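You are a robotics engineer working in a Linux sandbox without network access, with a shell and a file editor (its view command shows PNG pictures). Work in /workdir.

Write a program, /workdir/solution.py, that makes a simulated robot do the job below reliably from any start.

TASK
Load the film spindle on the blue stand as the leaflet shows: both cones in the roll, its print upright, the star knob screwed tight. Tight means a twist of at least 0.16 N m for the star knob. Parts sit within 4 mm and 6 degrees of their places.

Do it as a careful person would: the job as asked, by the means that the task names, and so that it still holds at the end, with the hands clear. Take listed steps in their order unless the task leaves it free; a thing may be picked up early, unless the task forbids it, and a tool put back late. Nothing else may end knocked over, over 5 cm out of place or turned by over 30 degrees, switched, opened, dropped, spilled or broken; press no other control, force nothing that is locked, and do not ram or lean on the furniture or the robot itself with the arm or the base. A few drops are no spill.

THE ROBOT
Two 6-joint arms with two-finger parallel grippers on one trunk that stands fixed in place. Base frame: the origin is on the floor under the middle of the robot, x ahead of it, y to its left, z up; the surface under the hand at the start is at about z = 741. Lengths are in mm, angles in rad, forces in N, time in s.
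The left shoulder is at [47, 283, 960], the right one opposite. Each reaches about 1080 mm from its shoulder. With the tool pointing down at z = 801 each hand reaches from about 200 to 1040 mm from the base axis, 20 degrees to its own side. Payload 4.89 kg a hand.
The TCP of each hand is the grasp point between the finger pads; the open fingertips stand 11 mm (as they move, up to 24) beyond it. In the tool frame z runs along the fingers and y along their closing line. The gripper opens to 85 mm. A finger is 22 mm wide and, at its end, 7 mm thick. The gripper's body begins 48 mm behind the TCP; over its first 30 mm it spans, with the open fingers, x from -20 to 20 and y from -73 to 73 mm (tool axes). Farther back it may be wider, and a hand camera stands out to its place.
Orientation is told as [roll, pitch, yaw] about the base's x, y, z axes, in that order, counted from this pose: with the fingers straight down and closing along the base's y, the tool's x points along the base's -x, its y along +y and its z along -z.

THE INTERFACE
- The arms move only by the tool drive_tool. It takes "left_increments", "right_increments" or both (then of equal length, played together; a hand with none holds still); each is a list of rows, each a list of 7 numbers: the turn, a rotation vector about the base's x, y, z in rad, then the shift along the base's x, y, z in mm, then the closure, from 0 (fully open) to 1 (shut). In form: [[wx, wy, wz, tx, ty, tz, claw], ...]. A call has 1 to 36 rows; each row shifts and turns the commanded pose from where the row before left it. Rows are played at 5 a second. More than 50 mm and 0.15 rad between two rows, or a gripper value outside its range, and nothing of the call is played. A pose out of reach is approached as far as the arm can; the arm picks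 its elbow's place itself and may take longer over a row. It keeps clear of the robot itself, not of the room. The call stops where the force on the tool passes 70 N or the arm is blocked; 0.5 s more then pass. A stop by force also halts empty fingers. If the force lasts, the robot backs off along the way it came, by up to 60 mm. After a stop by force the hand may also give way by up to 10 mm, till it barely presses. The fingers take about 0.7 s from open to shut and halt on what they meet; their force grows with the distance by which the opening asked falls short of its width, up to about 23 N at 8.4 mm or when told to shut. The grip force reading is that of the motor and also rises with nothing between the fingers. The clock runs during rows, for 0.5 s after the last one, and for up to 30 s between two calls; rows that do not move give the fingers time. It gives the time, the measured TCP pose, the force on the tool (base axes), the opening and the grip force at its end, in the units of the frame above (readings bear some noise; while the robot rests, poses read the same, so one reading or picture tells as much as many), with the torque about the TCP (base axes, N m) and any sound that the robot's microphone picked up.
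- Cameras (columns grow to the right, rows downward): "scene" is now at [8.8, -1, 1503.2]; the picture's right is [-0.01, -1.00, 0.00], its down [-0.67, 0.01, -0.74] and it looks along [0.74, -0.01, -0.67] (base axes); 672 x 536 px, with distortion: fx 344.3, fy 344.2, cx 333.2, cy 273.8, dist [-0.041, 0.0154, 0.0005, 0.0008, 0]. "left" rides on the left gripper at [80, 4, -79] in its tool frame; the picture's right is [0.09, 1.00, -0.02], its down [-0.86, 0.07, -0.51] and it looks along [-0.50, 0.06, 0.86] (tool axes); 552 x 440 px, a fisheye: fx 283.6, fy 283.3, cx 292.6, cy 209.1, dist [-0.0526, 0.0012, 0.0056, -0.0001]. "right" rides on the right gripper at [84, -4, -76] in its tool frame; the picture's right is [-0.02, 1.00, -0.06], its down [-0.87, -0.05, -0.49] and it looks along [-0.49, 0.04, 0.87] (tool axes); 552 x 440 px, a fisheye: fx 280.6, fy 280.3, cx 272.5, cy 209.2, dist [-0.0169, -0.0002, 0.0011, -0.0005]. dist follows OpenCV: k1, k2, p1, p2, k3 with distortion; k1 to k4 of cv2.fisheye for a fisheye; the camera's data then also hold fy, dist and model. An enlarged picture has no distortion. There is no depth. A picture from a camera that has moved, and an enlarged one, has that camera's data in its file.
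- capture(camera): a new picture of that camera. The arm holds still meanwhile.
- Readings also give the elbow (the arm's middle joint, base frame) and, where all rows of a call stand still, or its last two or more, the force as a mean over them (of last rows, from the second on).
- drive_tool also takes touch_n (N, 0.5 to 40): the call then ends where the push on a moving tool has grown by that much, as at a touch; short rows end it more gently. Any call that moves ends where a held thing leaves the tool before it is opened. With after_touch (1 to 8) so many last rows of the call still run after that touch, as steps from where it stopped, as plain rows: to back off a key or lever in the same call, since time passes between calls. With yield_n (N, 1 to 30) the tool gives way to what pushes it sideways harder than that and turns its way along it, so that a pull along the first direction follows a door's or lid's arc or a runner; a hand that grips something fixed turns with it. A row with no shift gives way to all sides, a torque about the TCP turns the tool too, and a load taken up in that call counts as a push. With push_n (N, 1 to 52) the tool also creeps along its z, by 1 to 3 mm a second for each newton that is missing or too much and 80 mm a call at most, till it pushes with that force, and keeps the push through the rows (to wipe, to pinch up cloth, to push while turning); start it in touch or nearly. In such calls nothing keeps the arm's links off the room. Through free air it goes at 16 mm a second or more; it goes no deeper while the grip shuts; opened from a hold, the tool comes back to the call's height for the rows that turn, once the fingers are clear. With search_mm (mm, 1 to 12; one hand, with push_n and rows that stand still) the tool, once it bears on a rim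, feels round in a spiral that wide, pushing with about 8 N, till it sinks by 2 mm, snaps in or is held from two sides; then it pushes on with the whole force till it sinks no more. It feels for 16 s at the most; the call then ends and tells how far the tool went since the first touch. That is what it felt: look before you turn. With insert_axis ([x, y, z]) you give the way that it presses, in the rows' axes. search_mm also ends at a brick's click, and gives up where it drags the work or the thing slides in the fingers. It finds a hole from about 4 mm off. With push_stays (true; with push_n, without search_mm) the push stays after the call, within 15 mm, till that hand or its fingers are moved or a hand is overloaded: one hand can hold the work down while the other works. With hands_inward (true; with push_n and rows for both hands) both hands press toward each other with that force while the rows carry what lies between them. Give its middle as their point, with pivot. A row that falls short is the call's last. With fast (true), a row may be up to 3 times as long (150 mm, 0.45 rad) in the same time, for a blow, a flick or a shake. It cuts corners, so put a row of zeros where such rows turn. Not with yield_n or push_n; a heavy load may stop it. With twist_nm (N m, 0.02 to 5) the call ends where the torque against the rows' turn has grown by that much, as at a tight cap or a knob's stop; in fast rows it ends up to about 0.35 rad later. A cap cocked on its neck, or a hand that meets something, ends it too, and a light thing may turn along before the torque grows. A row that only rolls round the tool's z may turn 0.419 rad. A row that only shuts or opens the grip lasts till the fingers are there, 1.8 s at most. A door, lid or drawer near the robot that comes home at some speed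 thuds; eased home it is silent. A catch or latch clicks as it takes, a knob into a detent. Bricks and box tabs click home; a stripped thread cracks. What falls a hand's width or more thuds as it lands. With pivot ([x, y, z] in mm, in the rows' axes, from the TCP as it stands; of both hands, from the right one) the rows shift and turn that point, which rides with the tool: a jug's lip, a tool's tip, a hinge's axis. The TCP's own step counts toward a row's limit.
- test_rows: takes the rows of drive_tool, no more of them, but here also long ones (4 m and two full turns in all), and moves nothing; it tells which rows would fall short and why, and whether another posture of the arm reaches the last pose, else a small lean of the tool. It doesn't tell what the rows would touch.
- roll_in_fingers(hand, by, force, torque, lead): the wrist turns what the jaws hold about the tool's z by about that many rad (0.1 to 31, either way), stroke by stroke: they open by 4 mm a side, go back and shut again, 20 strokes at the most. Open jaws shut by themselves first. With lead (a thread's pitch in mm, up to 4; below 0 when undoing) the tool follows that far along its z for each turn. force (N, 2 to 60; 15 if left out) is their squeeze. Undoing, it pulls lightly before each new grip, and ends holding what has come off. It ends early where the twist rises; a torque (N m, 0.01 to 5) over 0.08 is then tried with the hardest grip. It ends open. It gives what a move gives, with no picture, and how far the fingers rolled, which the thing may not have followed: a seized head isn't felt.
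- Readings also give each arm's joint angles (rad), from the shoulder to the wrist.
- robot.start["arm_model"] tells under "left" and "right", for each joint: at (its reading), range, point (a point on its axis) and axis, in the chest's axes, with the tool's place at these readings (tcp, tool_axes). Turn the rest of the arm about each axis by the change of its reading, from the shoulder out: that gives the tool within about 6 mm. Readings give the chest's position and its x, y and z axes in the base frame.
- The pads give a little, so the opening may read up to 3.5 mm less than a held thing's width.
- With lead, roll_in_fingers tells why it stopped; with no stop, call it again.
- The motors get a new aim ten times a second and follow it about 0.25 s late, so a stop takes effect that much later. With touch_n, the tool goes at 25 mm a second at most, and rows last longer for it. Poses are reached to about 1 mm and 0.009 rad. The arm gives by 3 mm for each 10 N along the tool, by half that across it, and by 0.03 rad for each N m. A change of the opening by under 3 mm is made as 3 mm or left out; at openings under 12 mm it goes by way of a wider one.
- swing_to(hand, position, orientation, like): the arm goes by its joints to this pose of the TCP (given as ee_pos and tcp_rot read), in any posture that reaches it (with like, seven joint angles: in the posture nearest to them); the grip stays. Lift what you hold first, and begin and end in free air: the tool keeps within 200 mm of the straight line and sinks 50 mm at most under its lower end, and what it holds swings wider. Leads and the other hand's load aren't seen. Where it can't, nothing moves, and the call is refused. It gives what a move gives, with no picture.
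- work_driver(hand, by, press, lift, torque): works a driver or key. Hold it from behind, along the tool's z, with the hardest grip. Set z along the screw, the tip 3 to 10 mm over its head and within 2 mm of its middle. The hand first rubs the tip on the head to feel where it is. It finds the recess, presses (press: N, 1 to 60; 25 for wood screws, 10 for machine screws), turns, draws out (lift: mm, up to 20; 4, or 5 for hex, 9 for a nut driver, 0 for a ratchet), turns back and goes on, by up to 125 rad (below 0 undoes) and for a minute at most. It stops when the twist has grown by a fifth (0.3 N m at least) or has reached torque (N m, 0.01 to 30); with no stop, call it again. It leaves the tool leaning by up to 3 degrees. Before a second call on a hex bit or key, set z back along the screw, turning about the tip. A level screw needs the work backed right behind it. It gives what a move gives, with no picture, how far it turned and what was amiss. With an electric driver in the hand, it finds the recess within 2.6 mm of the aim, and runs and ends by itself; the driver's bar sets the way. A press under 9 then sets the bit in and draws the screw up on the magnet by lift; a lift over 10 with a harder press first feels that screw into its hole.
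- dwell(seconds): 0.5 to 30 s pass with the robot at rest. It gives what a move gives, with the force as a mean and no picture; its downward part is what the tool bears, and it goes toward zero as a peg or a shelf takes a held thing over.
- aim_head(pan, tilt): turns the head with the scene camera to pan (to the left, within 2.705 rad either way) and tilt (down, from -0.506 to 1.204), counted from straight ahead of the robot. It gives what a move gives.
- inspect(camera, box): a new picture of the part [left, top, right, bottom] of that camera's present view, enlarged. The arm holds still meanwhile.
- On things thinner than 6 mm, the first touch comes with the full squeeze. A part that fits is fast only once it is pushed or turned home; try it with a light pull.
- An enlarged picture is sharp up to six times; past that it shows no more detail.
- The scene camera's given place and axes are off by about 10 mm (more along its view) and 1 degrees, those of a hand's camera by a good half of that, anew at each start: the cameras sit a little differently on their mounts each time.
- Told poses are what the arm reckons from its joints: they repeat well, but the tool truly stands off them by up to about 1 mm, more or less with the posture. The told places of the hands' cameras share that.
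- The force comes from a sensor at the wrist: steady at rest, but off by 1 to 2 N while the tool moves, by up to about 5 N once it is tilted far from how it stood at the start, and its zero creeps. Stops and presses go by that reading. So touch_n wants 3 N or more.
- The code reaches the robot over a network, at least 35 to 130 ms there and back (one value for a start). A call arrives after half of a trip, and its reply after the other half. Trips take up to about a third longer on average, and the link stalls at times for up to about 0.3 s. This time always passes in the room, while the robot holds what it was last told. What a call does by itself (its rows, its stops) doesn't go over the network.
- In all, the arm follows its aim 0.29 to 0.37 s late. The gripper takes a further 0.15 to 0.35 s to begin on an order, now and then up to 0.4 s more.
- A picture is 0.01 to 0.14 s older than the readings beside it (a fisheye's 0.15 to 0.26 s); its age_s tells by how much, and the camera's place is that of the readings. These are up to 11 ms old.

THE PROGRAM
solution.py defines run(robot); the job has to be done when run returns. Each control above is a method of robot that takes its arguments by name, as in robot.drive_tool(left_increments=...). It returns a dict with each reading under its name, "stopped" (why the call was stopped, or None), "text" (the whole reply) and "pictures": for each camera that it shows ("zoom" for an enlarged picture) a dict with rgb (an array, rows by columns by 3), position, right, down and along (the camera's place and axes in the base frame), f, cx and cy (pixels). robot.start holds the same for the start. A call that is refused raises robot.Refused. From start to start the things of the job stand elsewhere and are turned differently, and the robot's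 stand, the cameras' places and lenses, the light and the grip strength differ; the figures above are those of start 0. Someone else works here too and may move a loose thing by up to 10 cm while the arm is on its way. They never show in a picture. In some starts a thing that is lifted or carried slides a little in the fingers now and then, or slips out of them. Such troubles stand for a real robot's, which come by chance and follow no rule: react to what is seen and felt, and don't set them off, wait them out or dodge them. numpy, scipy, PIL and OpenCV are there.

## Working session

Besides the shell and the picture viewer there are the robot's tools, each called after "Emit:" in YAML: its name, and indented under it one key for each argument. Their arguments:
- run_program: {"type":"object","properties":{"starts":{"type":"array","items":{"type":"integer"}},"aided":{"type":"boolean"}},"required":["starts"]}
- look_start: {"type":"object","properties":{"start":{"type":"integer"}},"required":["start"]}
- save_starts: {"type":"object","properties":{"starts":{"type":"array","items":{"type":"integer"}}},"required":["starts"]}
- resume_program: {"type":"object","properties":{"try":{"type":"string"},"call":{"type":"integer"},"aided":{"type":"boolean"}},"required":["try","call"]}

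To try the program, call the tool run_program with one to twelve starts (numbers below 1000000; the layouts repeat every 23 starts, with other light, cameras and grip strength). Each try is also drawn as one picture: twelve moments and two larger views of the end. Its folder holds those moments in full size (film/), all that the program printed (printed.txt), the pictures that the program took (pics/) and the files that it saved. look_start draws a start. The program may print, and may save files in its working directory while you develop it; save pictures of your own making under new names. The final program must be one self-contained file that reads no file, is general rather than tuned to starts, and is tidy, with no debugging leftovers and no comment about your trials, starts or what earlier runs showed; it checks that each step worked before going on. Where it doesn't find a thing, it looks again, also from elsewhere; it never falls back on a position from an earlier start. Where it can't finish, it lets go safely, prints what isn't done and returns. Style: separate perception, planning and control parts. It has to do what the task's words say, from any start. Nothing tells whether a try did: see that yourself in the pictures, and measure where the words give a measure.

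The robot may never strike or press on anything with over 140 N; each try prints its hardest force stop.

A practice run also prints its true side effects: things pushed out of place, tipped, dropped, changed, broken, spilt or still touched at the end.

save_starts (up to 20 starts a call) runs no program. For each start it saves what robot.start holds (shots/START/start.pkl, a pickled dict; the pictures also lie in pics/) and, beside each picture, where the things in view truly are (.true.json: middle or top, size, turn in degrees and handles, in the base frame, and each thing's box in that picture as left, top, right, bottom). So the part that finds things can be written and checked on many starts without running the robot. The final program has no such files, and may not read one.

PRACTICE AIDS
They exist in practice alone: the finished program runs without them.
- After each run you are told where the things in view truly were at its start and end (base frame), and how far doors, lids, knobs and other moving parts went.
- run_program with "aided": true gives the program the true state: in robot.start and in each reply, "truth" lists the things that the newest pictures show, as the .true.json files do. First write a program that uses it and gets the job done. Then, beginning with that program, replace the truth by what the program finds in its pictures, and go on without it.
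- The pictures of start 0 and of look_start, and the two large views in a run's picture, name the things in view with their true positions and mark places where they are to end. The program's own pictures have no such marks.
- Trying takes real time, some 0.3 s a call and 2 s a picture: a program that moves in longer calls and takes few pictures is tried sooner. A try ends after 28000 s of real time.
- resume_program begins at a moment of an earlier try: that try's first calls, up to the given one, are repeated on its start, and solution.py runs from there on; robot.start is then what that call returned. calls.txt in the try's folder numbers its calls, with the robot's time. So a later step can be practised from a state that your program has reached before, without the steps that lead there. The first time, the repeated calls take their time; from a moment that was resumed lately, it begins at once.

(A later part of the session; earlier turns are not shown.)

```bash
cd /workdir && ls src dev && wc -l src/*.py && cat build.sh && cat src/00* src/10_geometry.py
```

```text
dev:
drops.py
ds.py
e_.py
ed.py
ev.sh
hooks.py
ins.py
lib.py
p_.py
show.py
t1.py
t11.py
t12.py
t13.py
t14.py
t15.py
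t16.py
t17.py
t18.py
t19.py
t2.py
t20.py
t21.py
t22.py
t23.py
t24.py
t25.py
t26.py
t3.py
t4.py
t5.py
t7.py
t8.py
t9.py
tr.sh
tru.py
why.py

src:
10_geometry.py
20_fit.py
22_find.py
23_stray.py
24_calib.py
26_bench.py
30_plan.py
40_control.py
45_look.py
50_job.py
  342 src/10_geometry.py
  167 src/20_fit.py
  189 src/22_find.py
   98 src/23_stray.py
   21 src/24_calib.py
   43 src/26_bench.py
  328 src/30_plan.py
  206 src/40_control.py
  190 src/45_look.py
  273 src/50_job.py
 1857 total
#!/bin/bash
cd /workdir; cat src/*.py "$@" > solution.py; python3 -m py_compile solution.py && wc -l solution.py
"""Loads the film spindle on the blue stand in the leaflet's order.

Geometry    frames, and the shapes of the parts and of the hand
Perception  finds things by colour and measures them by fitting their edges
Planning    chooses arms, grasps and heights that are in reach and clear
Control     moves the arms, and runs and checks the steps of the job

Lengths are in mm, angles in rad, forces in N and torques in N m.
"""
from collections import namedtuple
from contextlib import contextmanager
from copy import copy
from dataclasses import dataclass, replace
from functools import cached_property, lru_cache
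from itertools import chain, product, takewhile

import cv2
import numpy as np
from scipy.optimize import least_squares
from scipy.spatial.transform import Rotation

# =============================================================================
# Geometry
# =============================================================================

DEG = np.pi / 180
X, Y, UP = np.eye(3)
FINGERS_DOWN = np.diag([-1.0, 1.0, -1.0])
HAND_EYE = np.array([82.0, 0.0, -78.0])  # about where a hand's camera sits in the tool frame


def turn(vector):
    return Rotation.from_rotvec(vector).as_matrix()


def turn_between(start, end):
    return Rotation.from_matrix(end @ start.T).as_rotvec()


def norm(vectors):
    return np.linalg.norm(vectors, axis=-1)


def unit(vectors):
    return vectors / (norm(vectors)[..., None] + 1e-12)


def wrap(angle, period=2 * np.pi):
    return (angle + period / 2) % period - period / 2


def bearing(vector):
    return np.arctan2(vector[..., 1], vector[..., 0])


def ramp(value, zero, one):
    return np.clip((value - zero) / (one - zero), 0, 1)


def attitude(azimuth, lean=0.0):
    """The tool's axes with the fingers leaning from straight down toward azimuth."""
    return turn(UP * azimuth) @ turn(-Y * lean) @ FINGERS_DOWN


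def slope(axis):
    """The angle of an axis from the upright."""
    return np.arccos(np.clip(axis[2], -1, 1))


def tipped(toward, angle):
    """The base's axes, tipped by angle toward that bearing."""
    return turn(turn(UP * toward) @ Y * angle)


class Pose:
    """A rigid frame: its axes (the columns of rot) and its origin."""

    def __init__(self, rot=np.eye(3), pos=(0, 0, 0)):
        self.rot, self.pos = rot, np.array(pos, float)

    @staticmethod
    def of(shift_and_turn):
        return Pose(turn(shift_and_turn[3:6]), shift_and_turn[:3])

    def __matmul__(self, other):
        return Pose(self.rot @ other.rot, self.apply(other.pos))

    def inverse(self):
        return Pose(self.rot.T, -self.pos @ self.rot)

    def apply(self, points):
        return np.asarray(points) @ self.rot.T + self.pos

    def local(self, points):
        return (points - self.pos) @ self.rot

    def shifted(self, shift):
        return Pose(self.rot, self.pos + shift)

    def at_height(self, z):
        return Pose(self.rot, (*self.pos[:2], z))

    def turned(self, vector, about):
        rot = turn(vector)
        return Pose(rot @ self.rot, about + rot @ (self.pos - about))

    def toward(self, other, share):
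        rot = turn(turn_between(self.rot, other.rot) * share) @ self.rot
        return Pose(rot, self.pos + (other.pos - self.pos) * share)


def circle(angle):
    return np.ones_like(angle)


def star(angle):
    return 1 + 0.115 * np.cos(6 * angle)


def square(corner):
    """The outline of a square of half side 1 with rounded corners."""
    def outline(angle):
        off, flat = np.abs(wrap(angle, np.pi / 2)), 1 - corner
        middle = flat * (np.cos(off) + np.sin(off))
        arc = middle + np.sqrt(np.maximum(middle ** 2 - 2 * flat ** 2 + corner ** 2, 0))
        return np.where(np.tan(off) <= flat, 1 / np.cos(off), arc)
    return outline


SHARP_SQUARE = square(0.0)


class Layer(namedtuple("Layer", "z0 z1 r0 r1 outline", defaults=[circle])):
    """A slice of a shape between two heights, with its radius at each."""

    def rim(self, z, angle):
        z, angle = np.broadcast_arrays(z, angle)
        radius = np.interp(z, self[:2], self[2:4]) * self.outline(angle)
        return np.stack([radius * np.cos(angle), radius * np.sin(angle), z], -1)

    def outside(self, points):
        """How far points lie outside the layer's wall."""
        return norm(points[..., :2]) - norm(self.rim(points[..., 2], bearing(points))[..., :2])


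class Shape:
    """Layers round the z axis, and a bore; period is the turn after which it looks the same."""

    def __init__(self, name, layers, bore=None, period=None, reversible=False):
        self.name, self.period, self.reversible = name, period, reversible
        self.layers = [Layer(*layer) for layer in layers]
        self.bore = bore and Layer(*bore)
        self.height = self.layers[-1].z1
        self.radius = max(max(layer.r0, layer.r1) for layer in self.layers)

    @cached_property
    def inverted(self):
        """The same part the other way up."""
        if self.reversible:
            return self

        def invert(layer):
            return self.height - layer.z1, self.height - layer.z0, layer.r1, layer.r0, layer.outline

        other = Shape(self.name, map(invert, self.layers[::-1]), self.bore and invert(self.bore), self.period)
        other.inverted = self
        return other

    @cached_property
    def skin(self):
        """Points spread over the outer wall."""
        rings = [(layer, z) for layer in self.layers
                 for z in np.linspace(layer.z0, layer.z1, int((layer.z1 - layer.z0) / 15) + 2)]
        return np.vstack([layer.rim(z, np.linspace(z, z + 2 * np.pi, int(layer.r0 / 3) + 2, endpoint=False))
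                          for layer, z in rings])

    def hides(self, points, eye, slack=0.3):
        rays, hidden = eye - points + 1e-9, np.zeros(len(points), bool)
        nearest = -np.sum(points[:, :2] * rays[:, :2], 1) / norm(rays[:, :2]) ** 2
        for layer in self.layers:
            ends = (np.array([[layer.z0 + slack], [layer.z1 - slack]]) - points[:, 2]) / rays[:, 2]
            first, last = np.sort(ends, 0).clip(0, 1)
            probes = points + np.stack([first, nearest.clip(first, last), last])[..., None] * rays
            solid = (last > first) & (layer.outside(probes) < -slack).any(0)
            if self.bore:
                solid &= (self.bore.outside(probes) > slack).any(0)
            hidden |= solid
        return hidden

    def edges(self, eye):
        """Points on the edges that show from eye, and the edges' directions there."""
        points, ahead, rings = [], [], set()
        around = np.arange(0, 360, 1.0) * DEG
        for layer in self.layers + ([self.bore] if self.bore else []):
            for z, radius in ((layer.z0, layer.r0), (layer.z1, layer.r1)):
                if (z, radius) not in rings:
                    rings.add((z, radius))
                    angles = np.linspace(0, 2 * np.pi, int(18 * radius ** 0.5), endpoint=False) + 0.03
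                    points.append(layer.rim(z, angles))
                    ahead.append(layer.rim(z, angles + 0.005))
            if layer is not self.bore and layer.z1 - layer.z0 > 4:
                sides = wrap(bearing(layer.rim(layer.z0, around) - eye) - bearing(-eye))
                uprights = around[45::90] if layer.outline is SHARP_SQUARE else around[[sides.argmin(), sides.argmax()]]
                heights = np.linspace(layer.z0, layer.z1, int(3.5 * (layer.z1 - layer.z0) ** 0.5))[1:-1]
                points += [layer.rim(heights, angle) for angle in uprights]
                ahead += [layer.rim(heights + 0.1, angle) for angle in uprights]
        points, ahead = np.vstack(points), np.vstack(ahead)
        shown = ~self.hides(points, eye)
        return points[shown], unit(ahead - points)[shown]


STAND = Shape("stand", [(0, 9, 76, 76, square(0.16)), (9, 27, 23, 23)],
              bore=(9, 27, 6.6, 6.6, SHARP_SQUARE), period=90 * DEG)
HOLDER = Shape("holder", [(0, 25, 38, 38, square(0.16))], period=90 * DEG)
SPINDLE = Shape("spindle", [(0, 18, 5.7, 5.7, SHARP_SQUARE), (18, 23, 12.4, 12.4), (23, 187.5, 6.5, 6.5),
                            (187.5, 190, 6.5, 4.2), (190, 205.5, 4.2, 4.2), (205.5, 207, 4.2, 3.2)],
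                period=90 * DEG)
PULLEY = Shape("brass pulley", [(0, 2, 25.5, 25.5), (2, 5.65, 25.5, 22), (5.65, 9.3, 22, 25.5),
                                (9.3, 11.3, 25.5, 25.5)], bore=(0, 11.3, 7.5, 7.5), reversible=True)
PLATE = Shape("side plate", [(0, 11, 23.75, 23.75), (11, 20.5, 23.75, 32.75), (20.5, 23.7, 32.75, 32.75),
                             (23.7, 27.3, 64.5, 64.5), (27.3, 37, 19.75, 19.75)], bore=(0, 37, 7.5, 7.5))
ROLL = Shape("film roll", [(0, 124, 50, 50)], bore=(0, 124, 36.3, 36.3))
DISC = Shape("red disc", [(0, 7.6, 21, 21)], bore=(0, 7.6, 7.5, 7.5), reversible=True)
KNOB = Shape("star knob", [(0, 9.9, 9.35, 9.35), (9.9, 20.9, 19.45, 19.45, star)],
             bore=(0, 20.9, 5.05, 5.05), period=60 * DEG)
LEAFLET = Shape("leaflet", [(0, 300, 270, 205, SHARP_SQUARE)])


@dataclass(frozen=True, eq=False)
class Thing:
    """A shape at a place, at some scale; support is the share of its edges that were seen."""
    shape: Shape
    pose: Pose
    scale: float = 1.0
    support: float = 0.0

    def on_axis(self, height):
        return self.pose.apply(UP * height * self.scale)

    @property
    def axis(self):
        return self.pose.rot[:, 2]

    @cached_property
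    def frame(self):
        """The base's axes at the thing's bottom, tipped the shortest way onto its axis."""
        return Pose(tipped(bearing(self.axis), slope(self.axis)), self.bottom)

    @property
    def yaw(self):
        return bearing(self.pose.rot[:, 0] @ self.frame.rot)

    @property
    def middle(self):
        return self.on_axis(self.shape.height / 2)

    @property
    def bottom(self):
        return self.pose.pos

    @property
    def top(self):
        return self.on_axis(self.shape.height)

    @cached_property
    def inverted(self):
        """The same thing, reckoned from its other end."""
        return replace(self, shape=self.shape.inverted, pose=Pose(self.pose.rot @ turn(X * np.pi), self.top))

    def points(self):
        return self.pose.apply(self.shape.skin * self.scale)

    def shifted(self, shift):
        return replace(self, pose=self.pose.shifted(shift))

    def spun(self, angle):
        return replace(self, pose=self.pose @ Pose(turn(UP * angle)))

    def hides(self, points, eye):
        return self.shape.hides(self.pose.local(points) / self.scale, self.pose.local(eye) / self.scale)

    def distance(self, points, far=60.0):
        """The least distance of any of the points, up to far."""
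        local = self.pose.local(points) / self.scale
        local = local[(norm(local[:, :2]) < 1.42 * self.shape.radius + far)
                      & (np.abs(local[:, 2] - self.shape.height / 2) < self.shape.height / 2 + far)]
        for layer in self.shape.layers if len(local) else ():
            beyond = np.maximum(layer.z0 - local[:, 2], local[:, 2] - layer.z1)
            far = min(far, np.hypot(layer.outside(local).clip(0), beyond.clip(0)).min())
        return far

    def edges(self, eye):
        points, directions = self.shape.edges(self.pose.local(eye) / self.scale)
        return self.pose.apply(points * self.scale), directions @ self.pose.rot.T


def standing(shape, foot, scale, yaw=0.0):
    """The shape standing on the point foot."""
    return Thing(shape, Pose(turn(UP * yaw), foot), scale)


def fingertip_reach(opening):
    """How far the fingertips stand beyond the TCP: they swing on links."""
    return 24 - 57.15 + np.sqrt(57.15 ** 2 - ((opening - 12) / 2) ** 2)


class Hand(namedtuple("Hand", "pose opening")):
    """The gripper with its camera, as boxes in the tool frame."""

    @property
    def pads(self):
        """About where the fingers bear on what they hold."""
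        return self.pose.apply(UP * (fingertip_reach(self.opening) - 6))

    def boxes(self):
        pad, tip = self.opening / 2, fingertip_reach(self.opening)
        finger = np.array([[(-11, pad, tip - 6), (11, pad + 7, tip)],
                           [(-11, pad, tip - 40), (11, pad + 14, tip - 6)],
                           [(-18, pad, -48), (18, pad + 32, tip - 40)],
                           [(-20, 0, -95), (20, max(pad + 32, 64), -45)]])
        body = [[(-38, -38, -190), (38, 38, -90)],
                [(-55, -25, -120), (65, 25, -83)],
                [(65, -18, -115), (100, 18, -80)]]
        return np.sort(np.concatenate([finger, finger * (1, -1, 1), body]), axis=1)

    def points(self):
        return self.pose.apply(self.skin(round(self.opening)))

    @staticmethod
    @lru_cache(maxsize=None)
    def skin(opening):
        points = []
        for low, high in Hand(Pose(), opening).boxes():
            grid = np.array(list(product(*map(np.linspace, low, high, ((high - low) // 14 + 2).astype(int)))))
            points.append(grid[((grid == low) | (grid == high)).any(1)])
        return np.vstack(points)

    def hides(self, points, eye):
        points, eye = self.pose.local(points), self.pose.local(eye)
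        boxes = self.boxes()[:8] + np.array([[-1.0], [1.0]]) * (2.0, -0.7, 2.0)
        ends = np.sort((boxes[:, :, None] - points) / (eye - points + 1e-9), axis=1)
        return (ends[:, 0].max(-1).clip(0, 1) < ends[:, 1].min(-1).clip(0, 1)).any(0)cat: 'src/00*': No such file or directory
```

```bash
cd /workdir && cat src/50_job.py
```

```text
class Job:
    """Runs the leaflet's steps, checking each."""
    TRIES = 7
    THREAD_PITCH, MOST_TURNS = 1.5, 10
    SNUG_TWIST, TIGHT_TWIST = 0.11, 0.24
    # Offsets (ahead, aside, turn) for further tries when a part does not go on at once.
    NUDGES = [(0, 0, 0), (0, 0, 0), (1, 0, 0), (-1, 0, 0), (0, 1, 0), (0, -1, 0), (0, 0, 1), (0, 0, -1),
              (-1, 0, 1), (1, 0, -1), (2, 0, 0), (-2, 0, 0)]

    def __init__(self, robot):
        self.bench = Bench()
        self.body = Body(robot, self.bench)
        self.planner, self.lookout = self.body.planner, Lookout(self.body, self.bench)

    def stand(self, arm):
        return self.lookout.stands[arm.side]

    # ---- taking a part

    def take(self, arm, thing, grip):
        """Has a last look at the thing, then grips it."""
        self.body.park(but=arm)
        arm.open(grip.opening)
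        self.body.travel(arm, grip.stand_off)
        grip = grip.moved(thing, self.lookout.measure_loose(arm, thing))
        arm.move(grip.above)
        if arm.feel(grip.pose, 4):
            if arm.pose.pos[2] > grip.pose.pos[2] + 3:
                raise Trouble(f"the fingers met something on their way down to the {thing.shape.name}")
            arm.move(arm.pose.shifted(UP))
        arm.shut()
        self.bench.forget(thing)
        if abs(arm.hand.opening - grip.width) > 4:
            raise Trouble(f"the fingers did not get the {thing.shape.name}")
        closing = arm.pose.rot[:, 1]
        arm.hold(grip.thing.shifted(closing * ((arm.pose.pos - grip.pose.pos) @ closing)))

    def set_down(self, arm, put):
        """Lowers the part by feel from a height that allows for its having swung."""
        pose, lift = put.pose, UP * (20 + 0.55 * put.thing.shape.height)
        self.body.travel(arm, self.planner.arms[arm.side].within_reach(pose.shifted(lift)))
        if slope(put.thing.axis) < DEG:
            self.lookout.measure_load(arm)
            pose = self.aligned(arm, put.thing.bottom)
            arm.move(pose.shifted(20 * UP))
        arm.feel(pose.shifted(-8 * UP), 7)
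        self.bench.note([arm.load])
        self.body.let_go(arm)

    def fetch(self, step, trusting):
        """Takes the step's part with a grip that serves for fitting it, laying it or another anew if need be."""
        for _ in range(4):
            thing, examined = self.lookout.locate(step.shape, trusting)
            direct = self.planner.fitting(step, thing)
            transfer = direct or self.planner.detour(step, thing)
            if not transfer:
                obstacle = self.planner.clearing(step, thing)
                if not obstacle:
                    break
                (thing, transfer), examined = obstacle, False
            arm, grip = self.body.arms[transfer.take.side], transfer.take
            if not examined:
                seen = self.lookout.confirm(arm, thing)
                thing, grip = seen, grip.moved(thing, seen)
            self.take(arm, thing, grip)
            if direct:
                return arm, transfer.put
            self.set_down(arm, transfer.put)
            trusting = False
        raise Trouble(f"no arm can bring the {step.name} to the stand")

    # ---- fitting a part

    def aligned(self, arm, foot, twist=0.0):
        """The tool's pose that holds the part upright on foot, the spindle square with its socket."""
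        load = arm.load
        pose = arm.pose.turned(np.cross(load.axis, UP), load.bottom).shifted(foot - load.bottom)
        if load.shape is not SPINDLE:
            return pose
        least = wrap(self.stand(arm).yaw - load.yaw, SPINDLE.period) + twist
        poses = [pose.turned(UP * angle, foot) for angle in (least, least - np.sign(least) * SPINDLE.period)]
        costs = [self.planner.cost(arm.side, each, arm.hand.opening) for each in poses]
        return poses[int(abs(least) > 10 * DEG and costs[1] + 2 < costs[0])]

    def start_on(self, arm, step, put):
        """Carries the part over the stand and starts it into the socket or onto the spindle."""
        stand, is_spindle = self.stand(arm), step.shape is SPINDLE
        mouth = stand.top if is_spindle else seated(STEPS[0], stand).top
        depth, play = {SPINDLE: (7, 0.7), KNOB: (3, 1.3)}.get(step.shape, (10, 3))
        self.body.travel(arm, put.pose.shifted(mouth + 18 * UP - put.pose.apply(arm.held.bottom)))
        for ahead, aside, twist in self.NUDGES:
            nudge = turn(UP * put.azimuth) @ (ahead, aside, 0) * play
            for _ in range(4):
                foot = np.append(self.lookout.measure_axis(arm, self.lookout.measure_load(arm)), mouth[2] + 7)
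                before, hover = arm.pose, self.aligned(arm, foot + nudge, 3 * DEG * twist)
                if not is_spindle and abs(slope(-hover.rot[:, 2]) - put.lean) > 12 * DEG:
                    raise Trouble(f"the {step.name} has swung in the fingers")
                arm.move(hover, stride=20)
                change = hover.apply(HAND_EYE) - before.apply(HAND_EYE)
                if norm(change if is_spindle else change[:2]) < 8:
                    break
            arm.trim(foot + nudge - arm.load.bottom)
            home = arm.pose.shifted(-UP * (7 + depth))
            blocked = arm.feel(home, 3.5, stride=min(play * 1.5, 3))
            if blocked and is_spindle:
                arm.stir(foot, 2.5)
                blocked = arm.feel(arm.pose.at_height(home.pos[2]), 3.5, stride=1)
            if not blocked:
                return
            arm.move(hover)
        raise Trouble(f"the {step.name} does not go on")

    def slide_home(self, arm, step):
        seat = seated(step, self.stand(arm)).bottom
        for force in (6, 8, 10, 12):
            arm.feel(arm.pose.shifted(UP * (seat[2] - 4 - arm.load.bottom[2])), force)
            if arm.load.bottom[2] < seat[2] + 1.5:
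                return
            arm.move(arm.pose.shifted(3 * UP))
            self.lookout.measure_load(arm)
            arm.move(self.aligned(arm, np.append(seat[:2], arm.load.bottom[2])))
        arm.feel(arm.pose.shifted(-8 * UP), 5)

    def put_on(self, step, trusting):
        """Fetches the part and puts it on; one that does not go on is set down again."""
        arm, put = self.fetch(step, trusting)
        try:
            self.start_on(arm, step, put)
        except Trouble:
            back = arm.held and self.planner.detour(step, arm.load, {put: 0.0})
            if back:
                self.set_down(arm, back.put)
            raise
        if step.shape is KNOB:
            self.start_thread(arm, put)
        else:
            self.slide_home(arm, step)
            self.body.let_go(arm)

    # ---- screwing the knob down

    def start_thread(self, arm, put):
        """Turns the knob back on the spindle's tip, then forward till the thread has it."""
        arm.feel(arm.pose.shifted(-6 * UP), 3.5, stride=1)
        stroke = self.planner.stroke(arm.side, standing(KNOB, arm.load.bottom, arm.load.scale), [put.lean])
        middle = (stroke.start + stroke.end) / 2
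        arm.swivel(arm.load.bottom, stroke.start - middle - wrap(arm.azimuth - middle))
        arm.swivel(arm.load.bottom, stroke.end - stroke.start, self.THREAD_PITCH, twist_nm=self.SNUG_TWIST)

    def grip_knob(self, arm, step):
        """Measures the knob on the spindle and takes it at the start of a stroke; gives the stroke."""
        seat = seated(step, self.stand(arm))
        knob = seat.shifted(UP * (arm.load.bottom - seat.bottom if arm.held else 12))
        stroke = self.planner.stroke(arm.side, knob)
        grip = Grip(arm.side, knob, stroke.lean, (stroke.start + stroke.end) / 2)
        if not arm.held:
            self.body.travel(arm, grip.above)
        arm.open(grip.opening)
        arm.move(grip.pose)
        seen = self.lookout.measure_fitted(arm, step)
        if not seen:
            raise Trouble("the star knob is not on the spindle")
        grip = grip._replace(thing=seat.shifted(UP * (seen.bottom - seat.bottom)), azimuth=stroke.start)
        arm.move(grip.pose)
        arm.shut()
        if abs(arm.hand.opening - grip.width) > 4:
            raise Trouble("the fingers did not get the star knob")
        arm.hold(grip.thing)
        return stroke

    def tighten(self, arm):
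        """Turns the knob on by small steps; tells whether it then bore the twist asked for."""
        knob = arm.load
        arm.open(arm.hand.opening + 20)
        arm.swivel(knob.bottom, 0.15)
        idle = arm.torque(knob.bottom)
        arm.shut()
        arm.hold(knob)
        for _ in range(8):
            arm.swivel(knob.bottom, -0.05)
            if arm.torque(knob.bottom) - idle >= self.TIGHT_TWIST:
                return True
        return False

    def screw_down(self, arm, step):
        turned = 0.0
        while turned < self.MOST_TURNS * 2 * np.pi:
            stroke = self.grip_knob(arm, step)
            snug = arm.swivel(arm.load.bottom, stroke.end - stroke.start, self.THREAD_PITCH, twist_nm=self.SNUG_TWIST)
            if snug and self.is_down(arm, step, arm.load) and self.tighten(arm):
                self.body.let_go(arm)
                return
            turned += max(stroke.start - stroke.end, 1)
        raise Trouble("the star knob does not get tight")

    # ---- checking

    def is_down(self, arm, step, part):
        return abs(part.bottom[2] - seated(step, self.stand(arm)).bottom[2]) < 3

    def straighten(self, arm, part):
        """Takes the spindle, which leans with that part, by its top and sets it upright."""
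        top = seated(STEPS[-1], self.stand(arm)).shifted(2 * UP)
        stroke = self.planner.stroke(arm.side, top)
        upright = Grip(arm.side, top, stroke.lean, (stroke.start + stroke.end) / 2).pose
        leaning = upright.shifted(part.axis * (1, 1, 0) * (STEPS[-1].seat - STAND.height))
        self.body.travel(arm, leaning.shifted(25 * UP))
        if not arm.feel(leaning, 4):
            arm.shut()
            arm.move(upright, stride=3)
        self.body.let_go(arm)

    def inspect(self, arm, step):
        """The step's part as it sits on the spindle, or None; a leaning spindle is set right."""
        seat, part = seated(step, self.stand(arm)), None
        for azimuth in (0, 30, -30):
            target = seat.on_axis(30) if step.shape is SPINDLE else seat.middle
            self.body.face(arm, target, azimuth, 35, 150 + 1.5 * step.shape.radius)
            part = self.lookout.measure_fitted(arm, step)
            if part and self.is_down(arm, step, part):
                if slope(part.axis) < 1.2 * DEG:
                    break
                self.straighten(arm, part)
            elif azimuth:
                break
        return part

    # ---- the steps

    def working_arm(self):
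        return min(self.body.arms.values(), key=lambda arm: norm(arm.pose.pos - self.bench.stand.top))

    def free_hands(self):
        """Lowers whatever is still held till it rests, and lets go."""
        for arm in self.body.arms.values():
            if arm.held:
                arm.feel(arm.pose.shifted(UP * (self.bench.z - 5 - arm.load.points()[:, 2].min())), 4)
            if arm.closure > 0:
                self.body.let_go(arm)

    def fit(self, step):
        part = None
        for attempt in range(self.TRIES):
            tight = step.shape is not KNOB
            with tolerated():
                if tight or not part:
                    self.put_on(step, trusting=attempt == 0)
                if not tight:
                    self.screw_down(self.working_arm(), step)
                    tight = True
            with tolerated():
                self.free_hands()
                arm = self.working_arm()
                part = self.inspect(arm, step)
                if part and tight and self.is_down(arm, step, part):
                    self.bench.stack.append(seated(step, self.bench.stand))
                    return
        raise Trouble(f"the {step.name} could not be fitted")


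def run(robot):
    job = Job(robot)
    with tolerated():
        job.lookout.prepare()
        for step in STEPS:
            job.fit(step)
    with tolerated():
        job.free_hands()
        job.body.park()
    undone = ", ".join(step.name for step in STEPS[len(job.bench.stack):])
    print(f"Not done: {undone}." if undone else "Done: the spindle is loaded and the star knob is tight.")
```

```bash
cd /workdir && cat src/40_control.py src/45_look.py
```

```text
# =============================================================================
# Control
# =============================================================================

class Trouble(Exception):
    """A step did not go as planned."""


@contextmanager
def tolerated():
    """Tells of a trouble within the block, and goes on after the block."""
    try:
        yield
    except Trouble as trouble:
        print(f"Trouble: {trouble}.")


class Link:
    """The robot's controls, with the newest readings kept."""

    def __init__(self, robot):
        self.robot, self.readings = robot, dict(robot.start)

    def call(self, control, **arguments):
        try:
            reply = getattr(self.robot, control)(**arguments)
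        except self.robot.Refused as refusal:
            raise Trouble(f"the robot refused {control}: {refusal}") from refusal
        self.readings.update(reply)
        return reply


class Camera:
    """One of the robot's cameras, on the head or on an arm."""

    def __init__(self, link, name, arm=None):
        self.link, self.name, self.arm, self.error = link, name, arm, Pose()
        self.keep(link.readings["pictures"][name])

    def carrier(self):
        return self.arm.pose if self.arm else Pose()

    def keep(self, picture):
        self.lens, self.mount = picture, self.carrier().inverse() @ View(picture).told

    def capture(self):
        self.keep(self.link.call("capture", camera=self.name)["pictures"][self.name])
        return View(self.lens, self.error)

    def zoom(self, points, margin=0.0):
        """An enlarged view of the points and what lies within margin of them."""
        whole = View(self.lens)
        whole.camera = self.carrier() @ self.mount @ self.error
        around = margin * unit(np.array(list(product((-1.0, 0.0, 1.0), repeat=3))))
        pixels = whole.project((np.reshape(points, (-1, 1, 3)) + around).reshape(-1, 3))
        low = np.clip(pixels.min(0), 0, whole.size - 40)
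        high = np.clip(pixels.max(0), low + 40, whole.size)
        reply = self.link.call("inspect", camera=self.name, box=[int(edge) for edge in (*low, *high)])
        return View(reply["pictures"]["zoom"], self.error, [self.arm.hand] if self.arm else [])


class Arm:
    """An arm with its gripper and camera. All moves aim at absolute poses."""

    def __init__(self, link, side):
        self.link, self.side, self.closure = link, side, 0.0
        self.camera = Camera(link, side, self)
        self.held = None  # the thing in the fingers, placed in the tool frame

    def reading(self, name):
        return np.array(self.link.readings[f"{self.side}_{name}"], float)

    @property
    def pose(self):
        return Pose(Rotation.from_euler("xyz", self.reading("tcp_rot")).as_matrix() @ FINGERS_DOWN, self.reading("ee_pos"))

    @property
    def azimuth(self):
        return bearing(np.cross(self.pose.rot[:, 1], UP))

    @property
    def hand(self):
        return Hand(self.pose, float(self.reading("grip_width")))

    @property
    def load(self):
        return replace(self.held, pose=self.pose @ self.held.pose)

    def hold(self, thing):
        self.held = replace(thing, pose=self.pose.inverse() @ thing.pose)

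    def play(self, rows, **guards):
        """Plays rows of turn and shift; gives why they were stopped, or None."""
        for first in range(0, len(rows), 36):
            chunk = [[*map(float, row), self.closure] for row in rows[first:first + 36]]
            stopped = self.link.call("drive_tool", **{f"{self.side}_increments": chunk}, **guards)["stopped"]
            if self.held and (self.hand.opening < 5 or "left the tool" in (stopped or "")):
                name, self.held = self.held.shape.name, None
                raise Trouble(f"the {name} slipped out of the fingers")
            if stopped:
                return stopped
        return None

    def rows(self, targets, stride, eased):
        rows, start = [], self.pose
        for target in targets:
            change = np.concatenate([turn_between(start.rot, target.rot), target.pos - start.pos])
            count = int(np.ceil(max(norm(change[:3]) / 0.14, norm(change[3:]) / stride)))
            shares = np.array([0.3, 0.7] + [1.0] * (count - 2) + [0.7, 0.3] if eased and count > 1 else [1.0] * count)
            rows += [change * share / shares.sum() for share in shares]
            start = target
        return rows

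    def move(self, *targets, stride=45):
        """Goes through free air by way of the targets and comes to rest at the last."""
        for way in (targets, targets[-1:]):
            stopped = self.play(self.rows(way, stride, True) + [np.zeros(6)] * 2)
            if stopped or not 4 < norm(self.pose.pos - way[-1].pos) < 60:
                break
        if stopped or norm(self.pose.pos - targets[-1].pos) > 8:
            raise Trouble(f"the {self.side} arm did not get where it should ({stopped or 'it fell short'})")

    def trim(self, error):
        """Takes out a small level error; the arm goes by whole millimetres."""
        shift = np.round(error) * (1, 1, 0)
        if shift.any():
            self.move(self.pose.shifted(shift))

    def swivel(self, pivot, angle, pitch=0.0, **guards):
        """Turns the tool about the upright through pivot, along a thread of that pitch; tells whether it was stopped."""
        angles = np.linspace(0, angle, int(abs(angle) / 0.139) + 2)[1:]
        arc = [self.pose.turned(UP * each, pivot).shifted(UP * pitch * each / (2 * np.pi)) for each in angles]
        return self.play(self.rows(arc, 45, False) + [np.zeros(6)] * 2, **guards) is not None

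    def stir(self, pivot, reach):
        """Rubs what is held about on the spot, twisting it a little, so that it finds a hole."""
        start = self.pose
        way = [start.turned(UP * 3 * DEG * np.sin(1.7 * angle), pivot).shifted(radius * turn(UP * angle) @ X)
               for angle, radius in np.linspace((0, reach / 2), (4 * np.pi, reach), 13)]
        self.play(self.rows(way + [start], 1.5, False) + [np.zeros(6)])

    def torque(self, pivot):
        """The torque on the tool about the upright through pivot, as a mean of some readings."""
        torques = []
        for _ in range(3):
            self.link.call("dwell", seconds=0.5)
            torques.append(self.reading("ft_torque") + np.cross(self.pose.pos - pivot, self.reading("ft_force")) / 1000)
        return np.mean(torques, 0)[2]

    def feel(self, target, force, stride=5):
        """Goes toward target till it meets that force; tells whether it did."""
        return self.play(self.rows([target], stride, False) + [np.zeros(6)], touch_n=force) is not None

    def open(self, opening):
        self.held, self.closure = None, float(np.clip(1 - opening / 85, 0, 1))
        self.play([np.zeros(6)] * 2)

    def shut(self):
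        self.closure = 1.0
        self.play([np.zeros(6)] * 3)


class Body:
    """The head and both arms, moved about by the planner's routes."""

    def __init__(self, robot, bench):
        self.link, self.bench, self.planner = Link(robot), bench, Planner(robot.start, bench)
        self.arms = {side: Arm(self.link, side) for side in ("left", "right")}
        self.head = Camera(self.link, "scene")

    def arms_toward(self, point):
        """The arms, the one whose shoulder is nearer to the point first."""
        return sorted(self.arms.values(), key=lambda arm: norm(self.planner.arms[arm.side].base - point))

    def travel(self, arm, pose):
        self.park(but=arm)
        self.go(arm, pose)

    def go(self, arm, pose):
        arm.move(*self.planner.route(arm.side, arm.pose, pose, arm.hand.opening, arm.held))

    def park(self, but=None):
        """Takes the arms to their sides, out of each other's way and of the head's view."""
        for arm in self.arms.values():
            rest = Pose(attitude(0), (470, 500 if arm.side == "left" else -500, self.bench.travel_height(80)))
            if arm is not but and norm(arm.pose.pos - rest.pos) > 40:
                self.go(arm, rest)

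    def face(self, arm, target, azimuth, lean, distance):
        """Brings the hand's camera to bear on target, at these angles in degrees; tells whether it could."""
        heading = self.planner.arms[arm.side].heading(target)
        pose = self.planner.viewpoint(arm.side, target, heading + azimuth * DEG, lean * DEG, distance)
        if pose:
            self.travel(arm, pose)
        return pose is not None

    def let_go(self, arm):
        """Opens the fingers and draws the hand away and up, clear of what they held."""
        slant = arm.load.axis * (1, 1, 0) if arm.held else np.zeros(3)
        arm.open(min(arm.hand.opening + 16, 85))
        if norm(slant) > 0.3:
            arm.move(arm.pose.shifted(40 * (slant + UP)), stride=10)
        arm.move(*self.planner.corners(self.planner.ascent(arm.side, arm.pose)), stride=35)
        arm.open(85)


class Lookout:
    """Takes the pictures that the job needs, and keeps the bench up to date with them."""
    # Azimuth, lean and distance of the views by which a hand's camera is calibrated on the stand.
    CALIBRATION_VIEWS = [(0, 0, 340), (-75, 0, 215), (0, 42, 200), (75, 0, 215), (0, -15, 230)]

    def __init__(self, body, bench):
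        self.body, self.bench = body, bench
        self.stands = {}  # the stand as each arm measures it

    # ---- getting ready

    def prepare(self):
        """Finds the things, and puts all three cameras right by the stand."""
        bench, head = self.bench, self.body.head
        views, rough = self.overlook(), bench.stand
        for arm in self.body.arms.values():
            self.calibrate_hand(arm)
        camera, stand = views[0].told, bench.stand
        head.error = Pose(pos=camera.local(stand.middle) - camera.local(rough.middle) * stand.scale / rough.scale)
        bench.table = find_table(View(head.lens, head.error), bench.z)
        bench.leaflet = find_leaflet([View(view.picture, head.error) for view in views], bench.table, bench.z)

    def table_views(self):
        """Two enlarged views from the head that cover the work top."""
        self.body.park()
        (near, right), (far, left) = self.bench.table.min(0), self.bench.table.max(0)
        middle, z = (left + right) / 2, self.bench.z
        return [self.body.head.zoom([(near, edge, z), (near, inner, z), (far, middle, z)], 10)
                for edge, inner in ((left, middle - 50), (right, middle + 50))]

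    def overlook(self):
        """Finds the table, the leaflet, the stand and the loose things from the head."""
        bench, body = self.bench, self.body
        body.park()
        for pan in (0.0, 0.3, -0.3):
            body.link.call("aim_head", pan=pan, tilt=0.76)
            body.link.call("dwell", seconds=0.5)
            bench.table = find_table(body.head.capture(), bench.z)
            if bench.table is not None:
                views = self.table_views()
                bench.leaflet = find_leaflet(views, bench.table, bench.z)
                seen = find_things(views, bench.ground(), bench.z, bench.scale)
                bench.note([thing for thing in seen if thing.shape is not STAND])
                bench.stand = next((thing for thing in seen if thing.shape is STAND), None)
                if bench.stand:
                    return views
        raise Trouble("the blue stand is nowhere to be seen")

    def calibrate_hand(self, arm):
        bench, stand, sightings = self.bench, self.bench.stand, []
        for angles_and_distance in self.CALIBRATION_VIEWS:
            if not self.body.face(arm, stand.middle, *angles_and_distance):
                continue
            views, ground = [arm.camera.zoom(stand.middle, 110 if sightings else 150)], bench.ground(stand.bottom, 250)
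            for rough in find_things(views, ground, stand.bottom[2], stand.scale, [STAND], bench.loose)[:1]:
                guess = standing(STAND, rough.bottom, rough.scale, stand.yaw + wrap(rough.yaw - stand.yaw, STAND.period))
                sightings.append((views[0], measure(views, guess, 2, 3, DEG, blockers=bench.loose)))
                arm.camera.error, stand = calibrate(sightings, stand)
        if len(sightings) < 3:
            raise Trouble(f"the {arm.side} hand's camera could not measure the stand")
        self.stands[arm.side] = bench.stand = stand
        bench.z, bench.scale = stand.bottom[2], stand.scale

    # ---- finding a loose part

    def take_in(self, views, ground, shapes):
        """Notes the standing things of these shapes, either way up, that the views show; gives them."""
        bench, eye = self.bench, views[0].camera.pos
        names = {HOLDER.name if shape is SPINDLE else shape.name for shape in shapes}
        seen = find_things(views, ground, bench.z, bench.scale, [each for each in LOOKS if each.name in names], bench.stack)
        seen = [thing for thing in seen if not any(part.hides(thing.middle[None], eye)[0] for part in bench.stack[1:])]
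        bench.note(seen)
        return [thing for thing in seen if thing in bench.loose]

    def locate(self, shape, trusting):
        """A loose part of that shape, and whether a hand has examined it; trusting lets the head's word do."""
        bench, views = self.bench, self.table_views()
        self.take_in(views, bench.ground(), [HOLDER] + [step.shape for step in STEPS[len(bench.stack):]])
        part = min(bench.each(shape), key=lambda thing: (thing.shape is not shape, thing.support), default=None)
        if trusting and part and part.shape is shape:
            return part, False
        likely = part and (part.shape is shape or len(bench.each(shape)) == bench.due(shape))
        for spot in chain([part.middle] if likely else [], self.search(shape, views)):
            thing = self.examine(shape, spot)
            if thing:
                return thing, True
        raise Trouble(f"the {shape.name} is nowhere to be seen")

    def search(self, shape, head_views):
        """Places where a part of that shape may lie: first as the head sees it, then as the hands do."""
        bench, body = self.bench, self.body

        def spots(views, ground):
            found = [spot for view in views for spot in stray_spots(view, ground, bench.z, bench.things(), shape)]
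            return [spot for _, spot in sorted(found, key=lambda each: -each[0])[:len(views) + 1]]

        yield from spots(head_views, bench.ground())
        behind = [thing.middle + 110 * unit(thing.middle * (1, 1, 0)) for thing in bench.each(ROLL) + [bench.stand]]
        for x, y in [place[:2] for place in behind] + list(product((950, 650), (-130, 130, -400, 400))):
            place = np.array([x, y, bench.z + 10])
            arm = next((arm for arm in body.arms_toward(place) if body.face(arm, place, 0, 5, 400)), None)
            if arm:
                yield from spots([arm.camera.zoom(place, 230)], bench.ground(place, 330))

    def examine(self, shape, spot):
        """Looks at a spot from several sides; notes and gives the part that lies there, if any."""
        bench, body, views, thing = self.bench, self.body, [], None
        guess = standing(shape, spot - UP * shape.height / 2, bench.scale)
        size = np.hypot(shape.radius, shape.height / 2)
        stale = [other for other in bench.each(shape) if norm(other.middle - spot) < size]
        for arm, azimuth in product(body.arms_toward(spot), (50, -50, 0)):
            if body.face(arm, spot, azimuth, 30, 300):
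                views.append(arm.camera.zoom(spot, 1.3 * size + 45))
                if len(views) > 1:
                    known = [other for other in bench.things() if other not in stale]
                    thing = find_stray(views, bench.ground(spot, 350), bench.z, known, guess)
                    if len(views) > 2 or not 0.3 < thing.support < 0.5:
                        break
        bench.forget(*stale)
        if not thing or thing.support < 0.38:
            return None
        bench.note([thing])
        return thing

    def confirm(self, arm, thing):
        """Looks from well above whether the thing still stands where the head saw it."""
        if not self.body.face(arm, thing.bottom, 0, 15, 400):
            return thing
        self.bench.forget(thing)
        views = [arm.camera.zoom([thing.bottom, thing.top], 130)]
        for seen in self.take_in(views, self.bench.ground(thing.bottom, 220), [thing.shape]):
            if seen.shape is thing.shape and norm(seen.bottom - thing.bottom) < 25:
                return seen
        raise Trouble(f"the {thing.shape.name} is no longer where it was")

    # ---- measuring from close by

    def measure_loose(self, arm, thing):
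        """The thing as the hand sees it just before gripping; a spindle in its holder goes by that."""
        level, upright = self.stands[arm.side].bottom[2], slope(thing.axis) < 5 * DEG
        holders = [holder for holder in self.bench.each(HOLDER) if thing.shape is SPINDLE and upright]
        guess = holders[0] if holders else thing
        view = arm.camera.zoom([guess.bottom, guess.top], guess.shape.radius + 20)
        if upright and abs(guess.bottom[2] - level) < 3:
            guess = standing(guess.shape, (*guess.bottom[:2], level), self.bench.scale, guess.yaw)
            seen = measure([view], guess, 2, 0.5, 0.3 * DEG, scale=0.005)
        else:
            seen = measure([view], guess, 1, 1, DEG)
        if seen.support < (0.2 if seen.shape.name == SPINDLE.name else 0.36):
            raise Trouble(f"the {thing.shape.name} is no longer where it was")
        return fit_spindle(view, seen) if holders else seen

    def measure_load(self, arm):
        """Measures how the part lies in the fingers, where it may have slid or swung; gives a close view of it."""
        for swings in ([0], range(-60, 61, 12), [0]):
            pads, closing = arm.hand.pads, arm.pose.rot[:, 1]
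            loads = [replace(arm.load, pose=arm.load.pose.turned(closing * swing * DEG, pads)) for swing in swings]
            shape = arm.held.shape
            heights = (-25, 20) if shape in (SPINDLE, KNOB) else (0, shape.height)
            view = arm.camera.zoom([load.on_axis(height) for load in loads for height in heights], shape.radius + 14)
            seen = clearest(fit_held(view, load, arm.hand) for load in loads)
            if seen.support > 0.4:
                arm.hold(read_foot(view, seen) if shape is SPINDLE else seen)
                if len(loads) == 1:
                    return view
        raise Trouble(f"the {shape.name} does not show in the fingers")

    def measure_axis(self, arm, view):
        """Where the socket or the spindle's tip is, from the view of the held part where that shows it."""
        stand = self.stands[arm.side]
        guide = {SPINDLE: stand, KNOB: seated(STEPS[-2], stand)}.get(arm.held.shape)
        if guide:
            seen = measure([view], guide, 1.5, 1, 0.3 * DEG, 0.5 * DEG, blockers=[arm.load] + self.bench.stack[:1])
            if seen.support > 0.4:
                return seen.top[:2]
        return stand.top[:2]

    def measure_fitted(self, arm, step):
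        """The step's part on the spindle, which may lean, as the hand's camera now sees it; or None."""
        stand = self.stands[arm.side]
        seat = seated(step, stand)
        ends = [seat.bottom, seat.on_axis(60) if step.shape is SPINDLE else seat.top + 8 * UP]
        views, blockers = [arm.camera.zoom(ends, step.shape.radius + 20)], [stand] + self.bench.stack
        spread = [0.8, 0.8, 2.5, 2 * DEG, 2 * DEG, 6 * DEG if step.shape is KNOB else 0, 0]
        guesses = [seat.spun(spin * DEG).shifted(UP * lift)
                   for spin, lift in product((0, 15, 30, 45) if step.shape is KNOB else (0,), (0, 7))]
        best = clearest(EdgeFit(views, guess, Pose(pos=stand.top), spread, blockers).solve() for guess in guesses)
        return best if best.support > 0.4 else None
```

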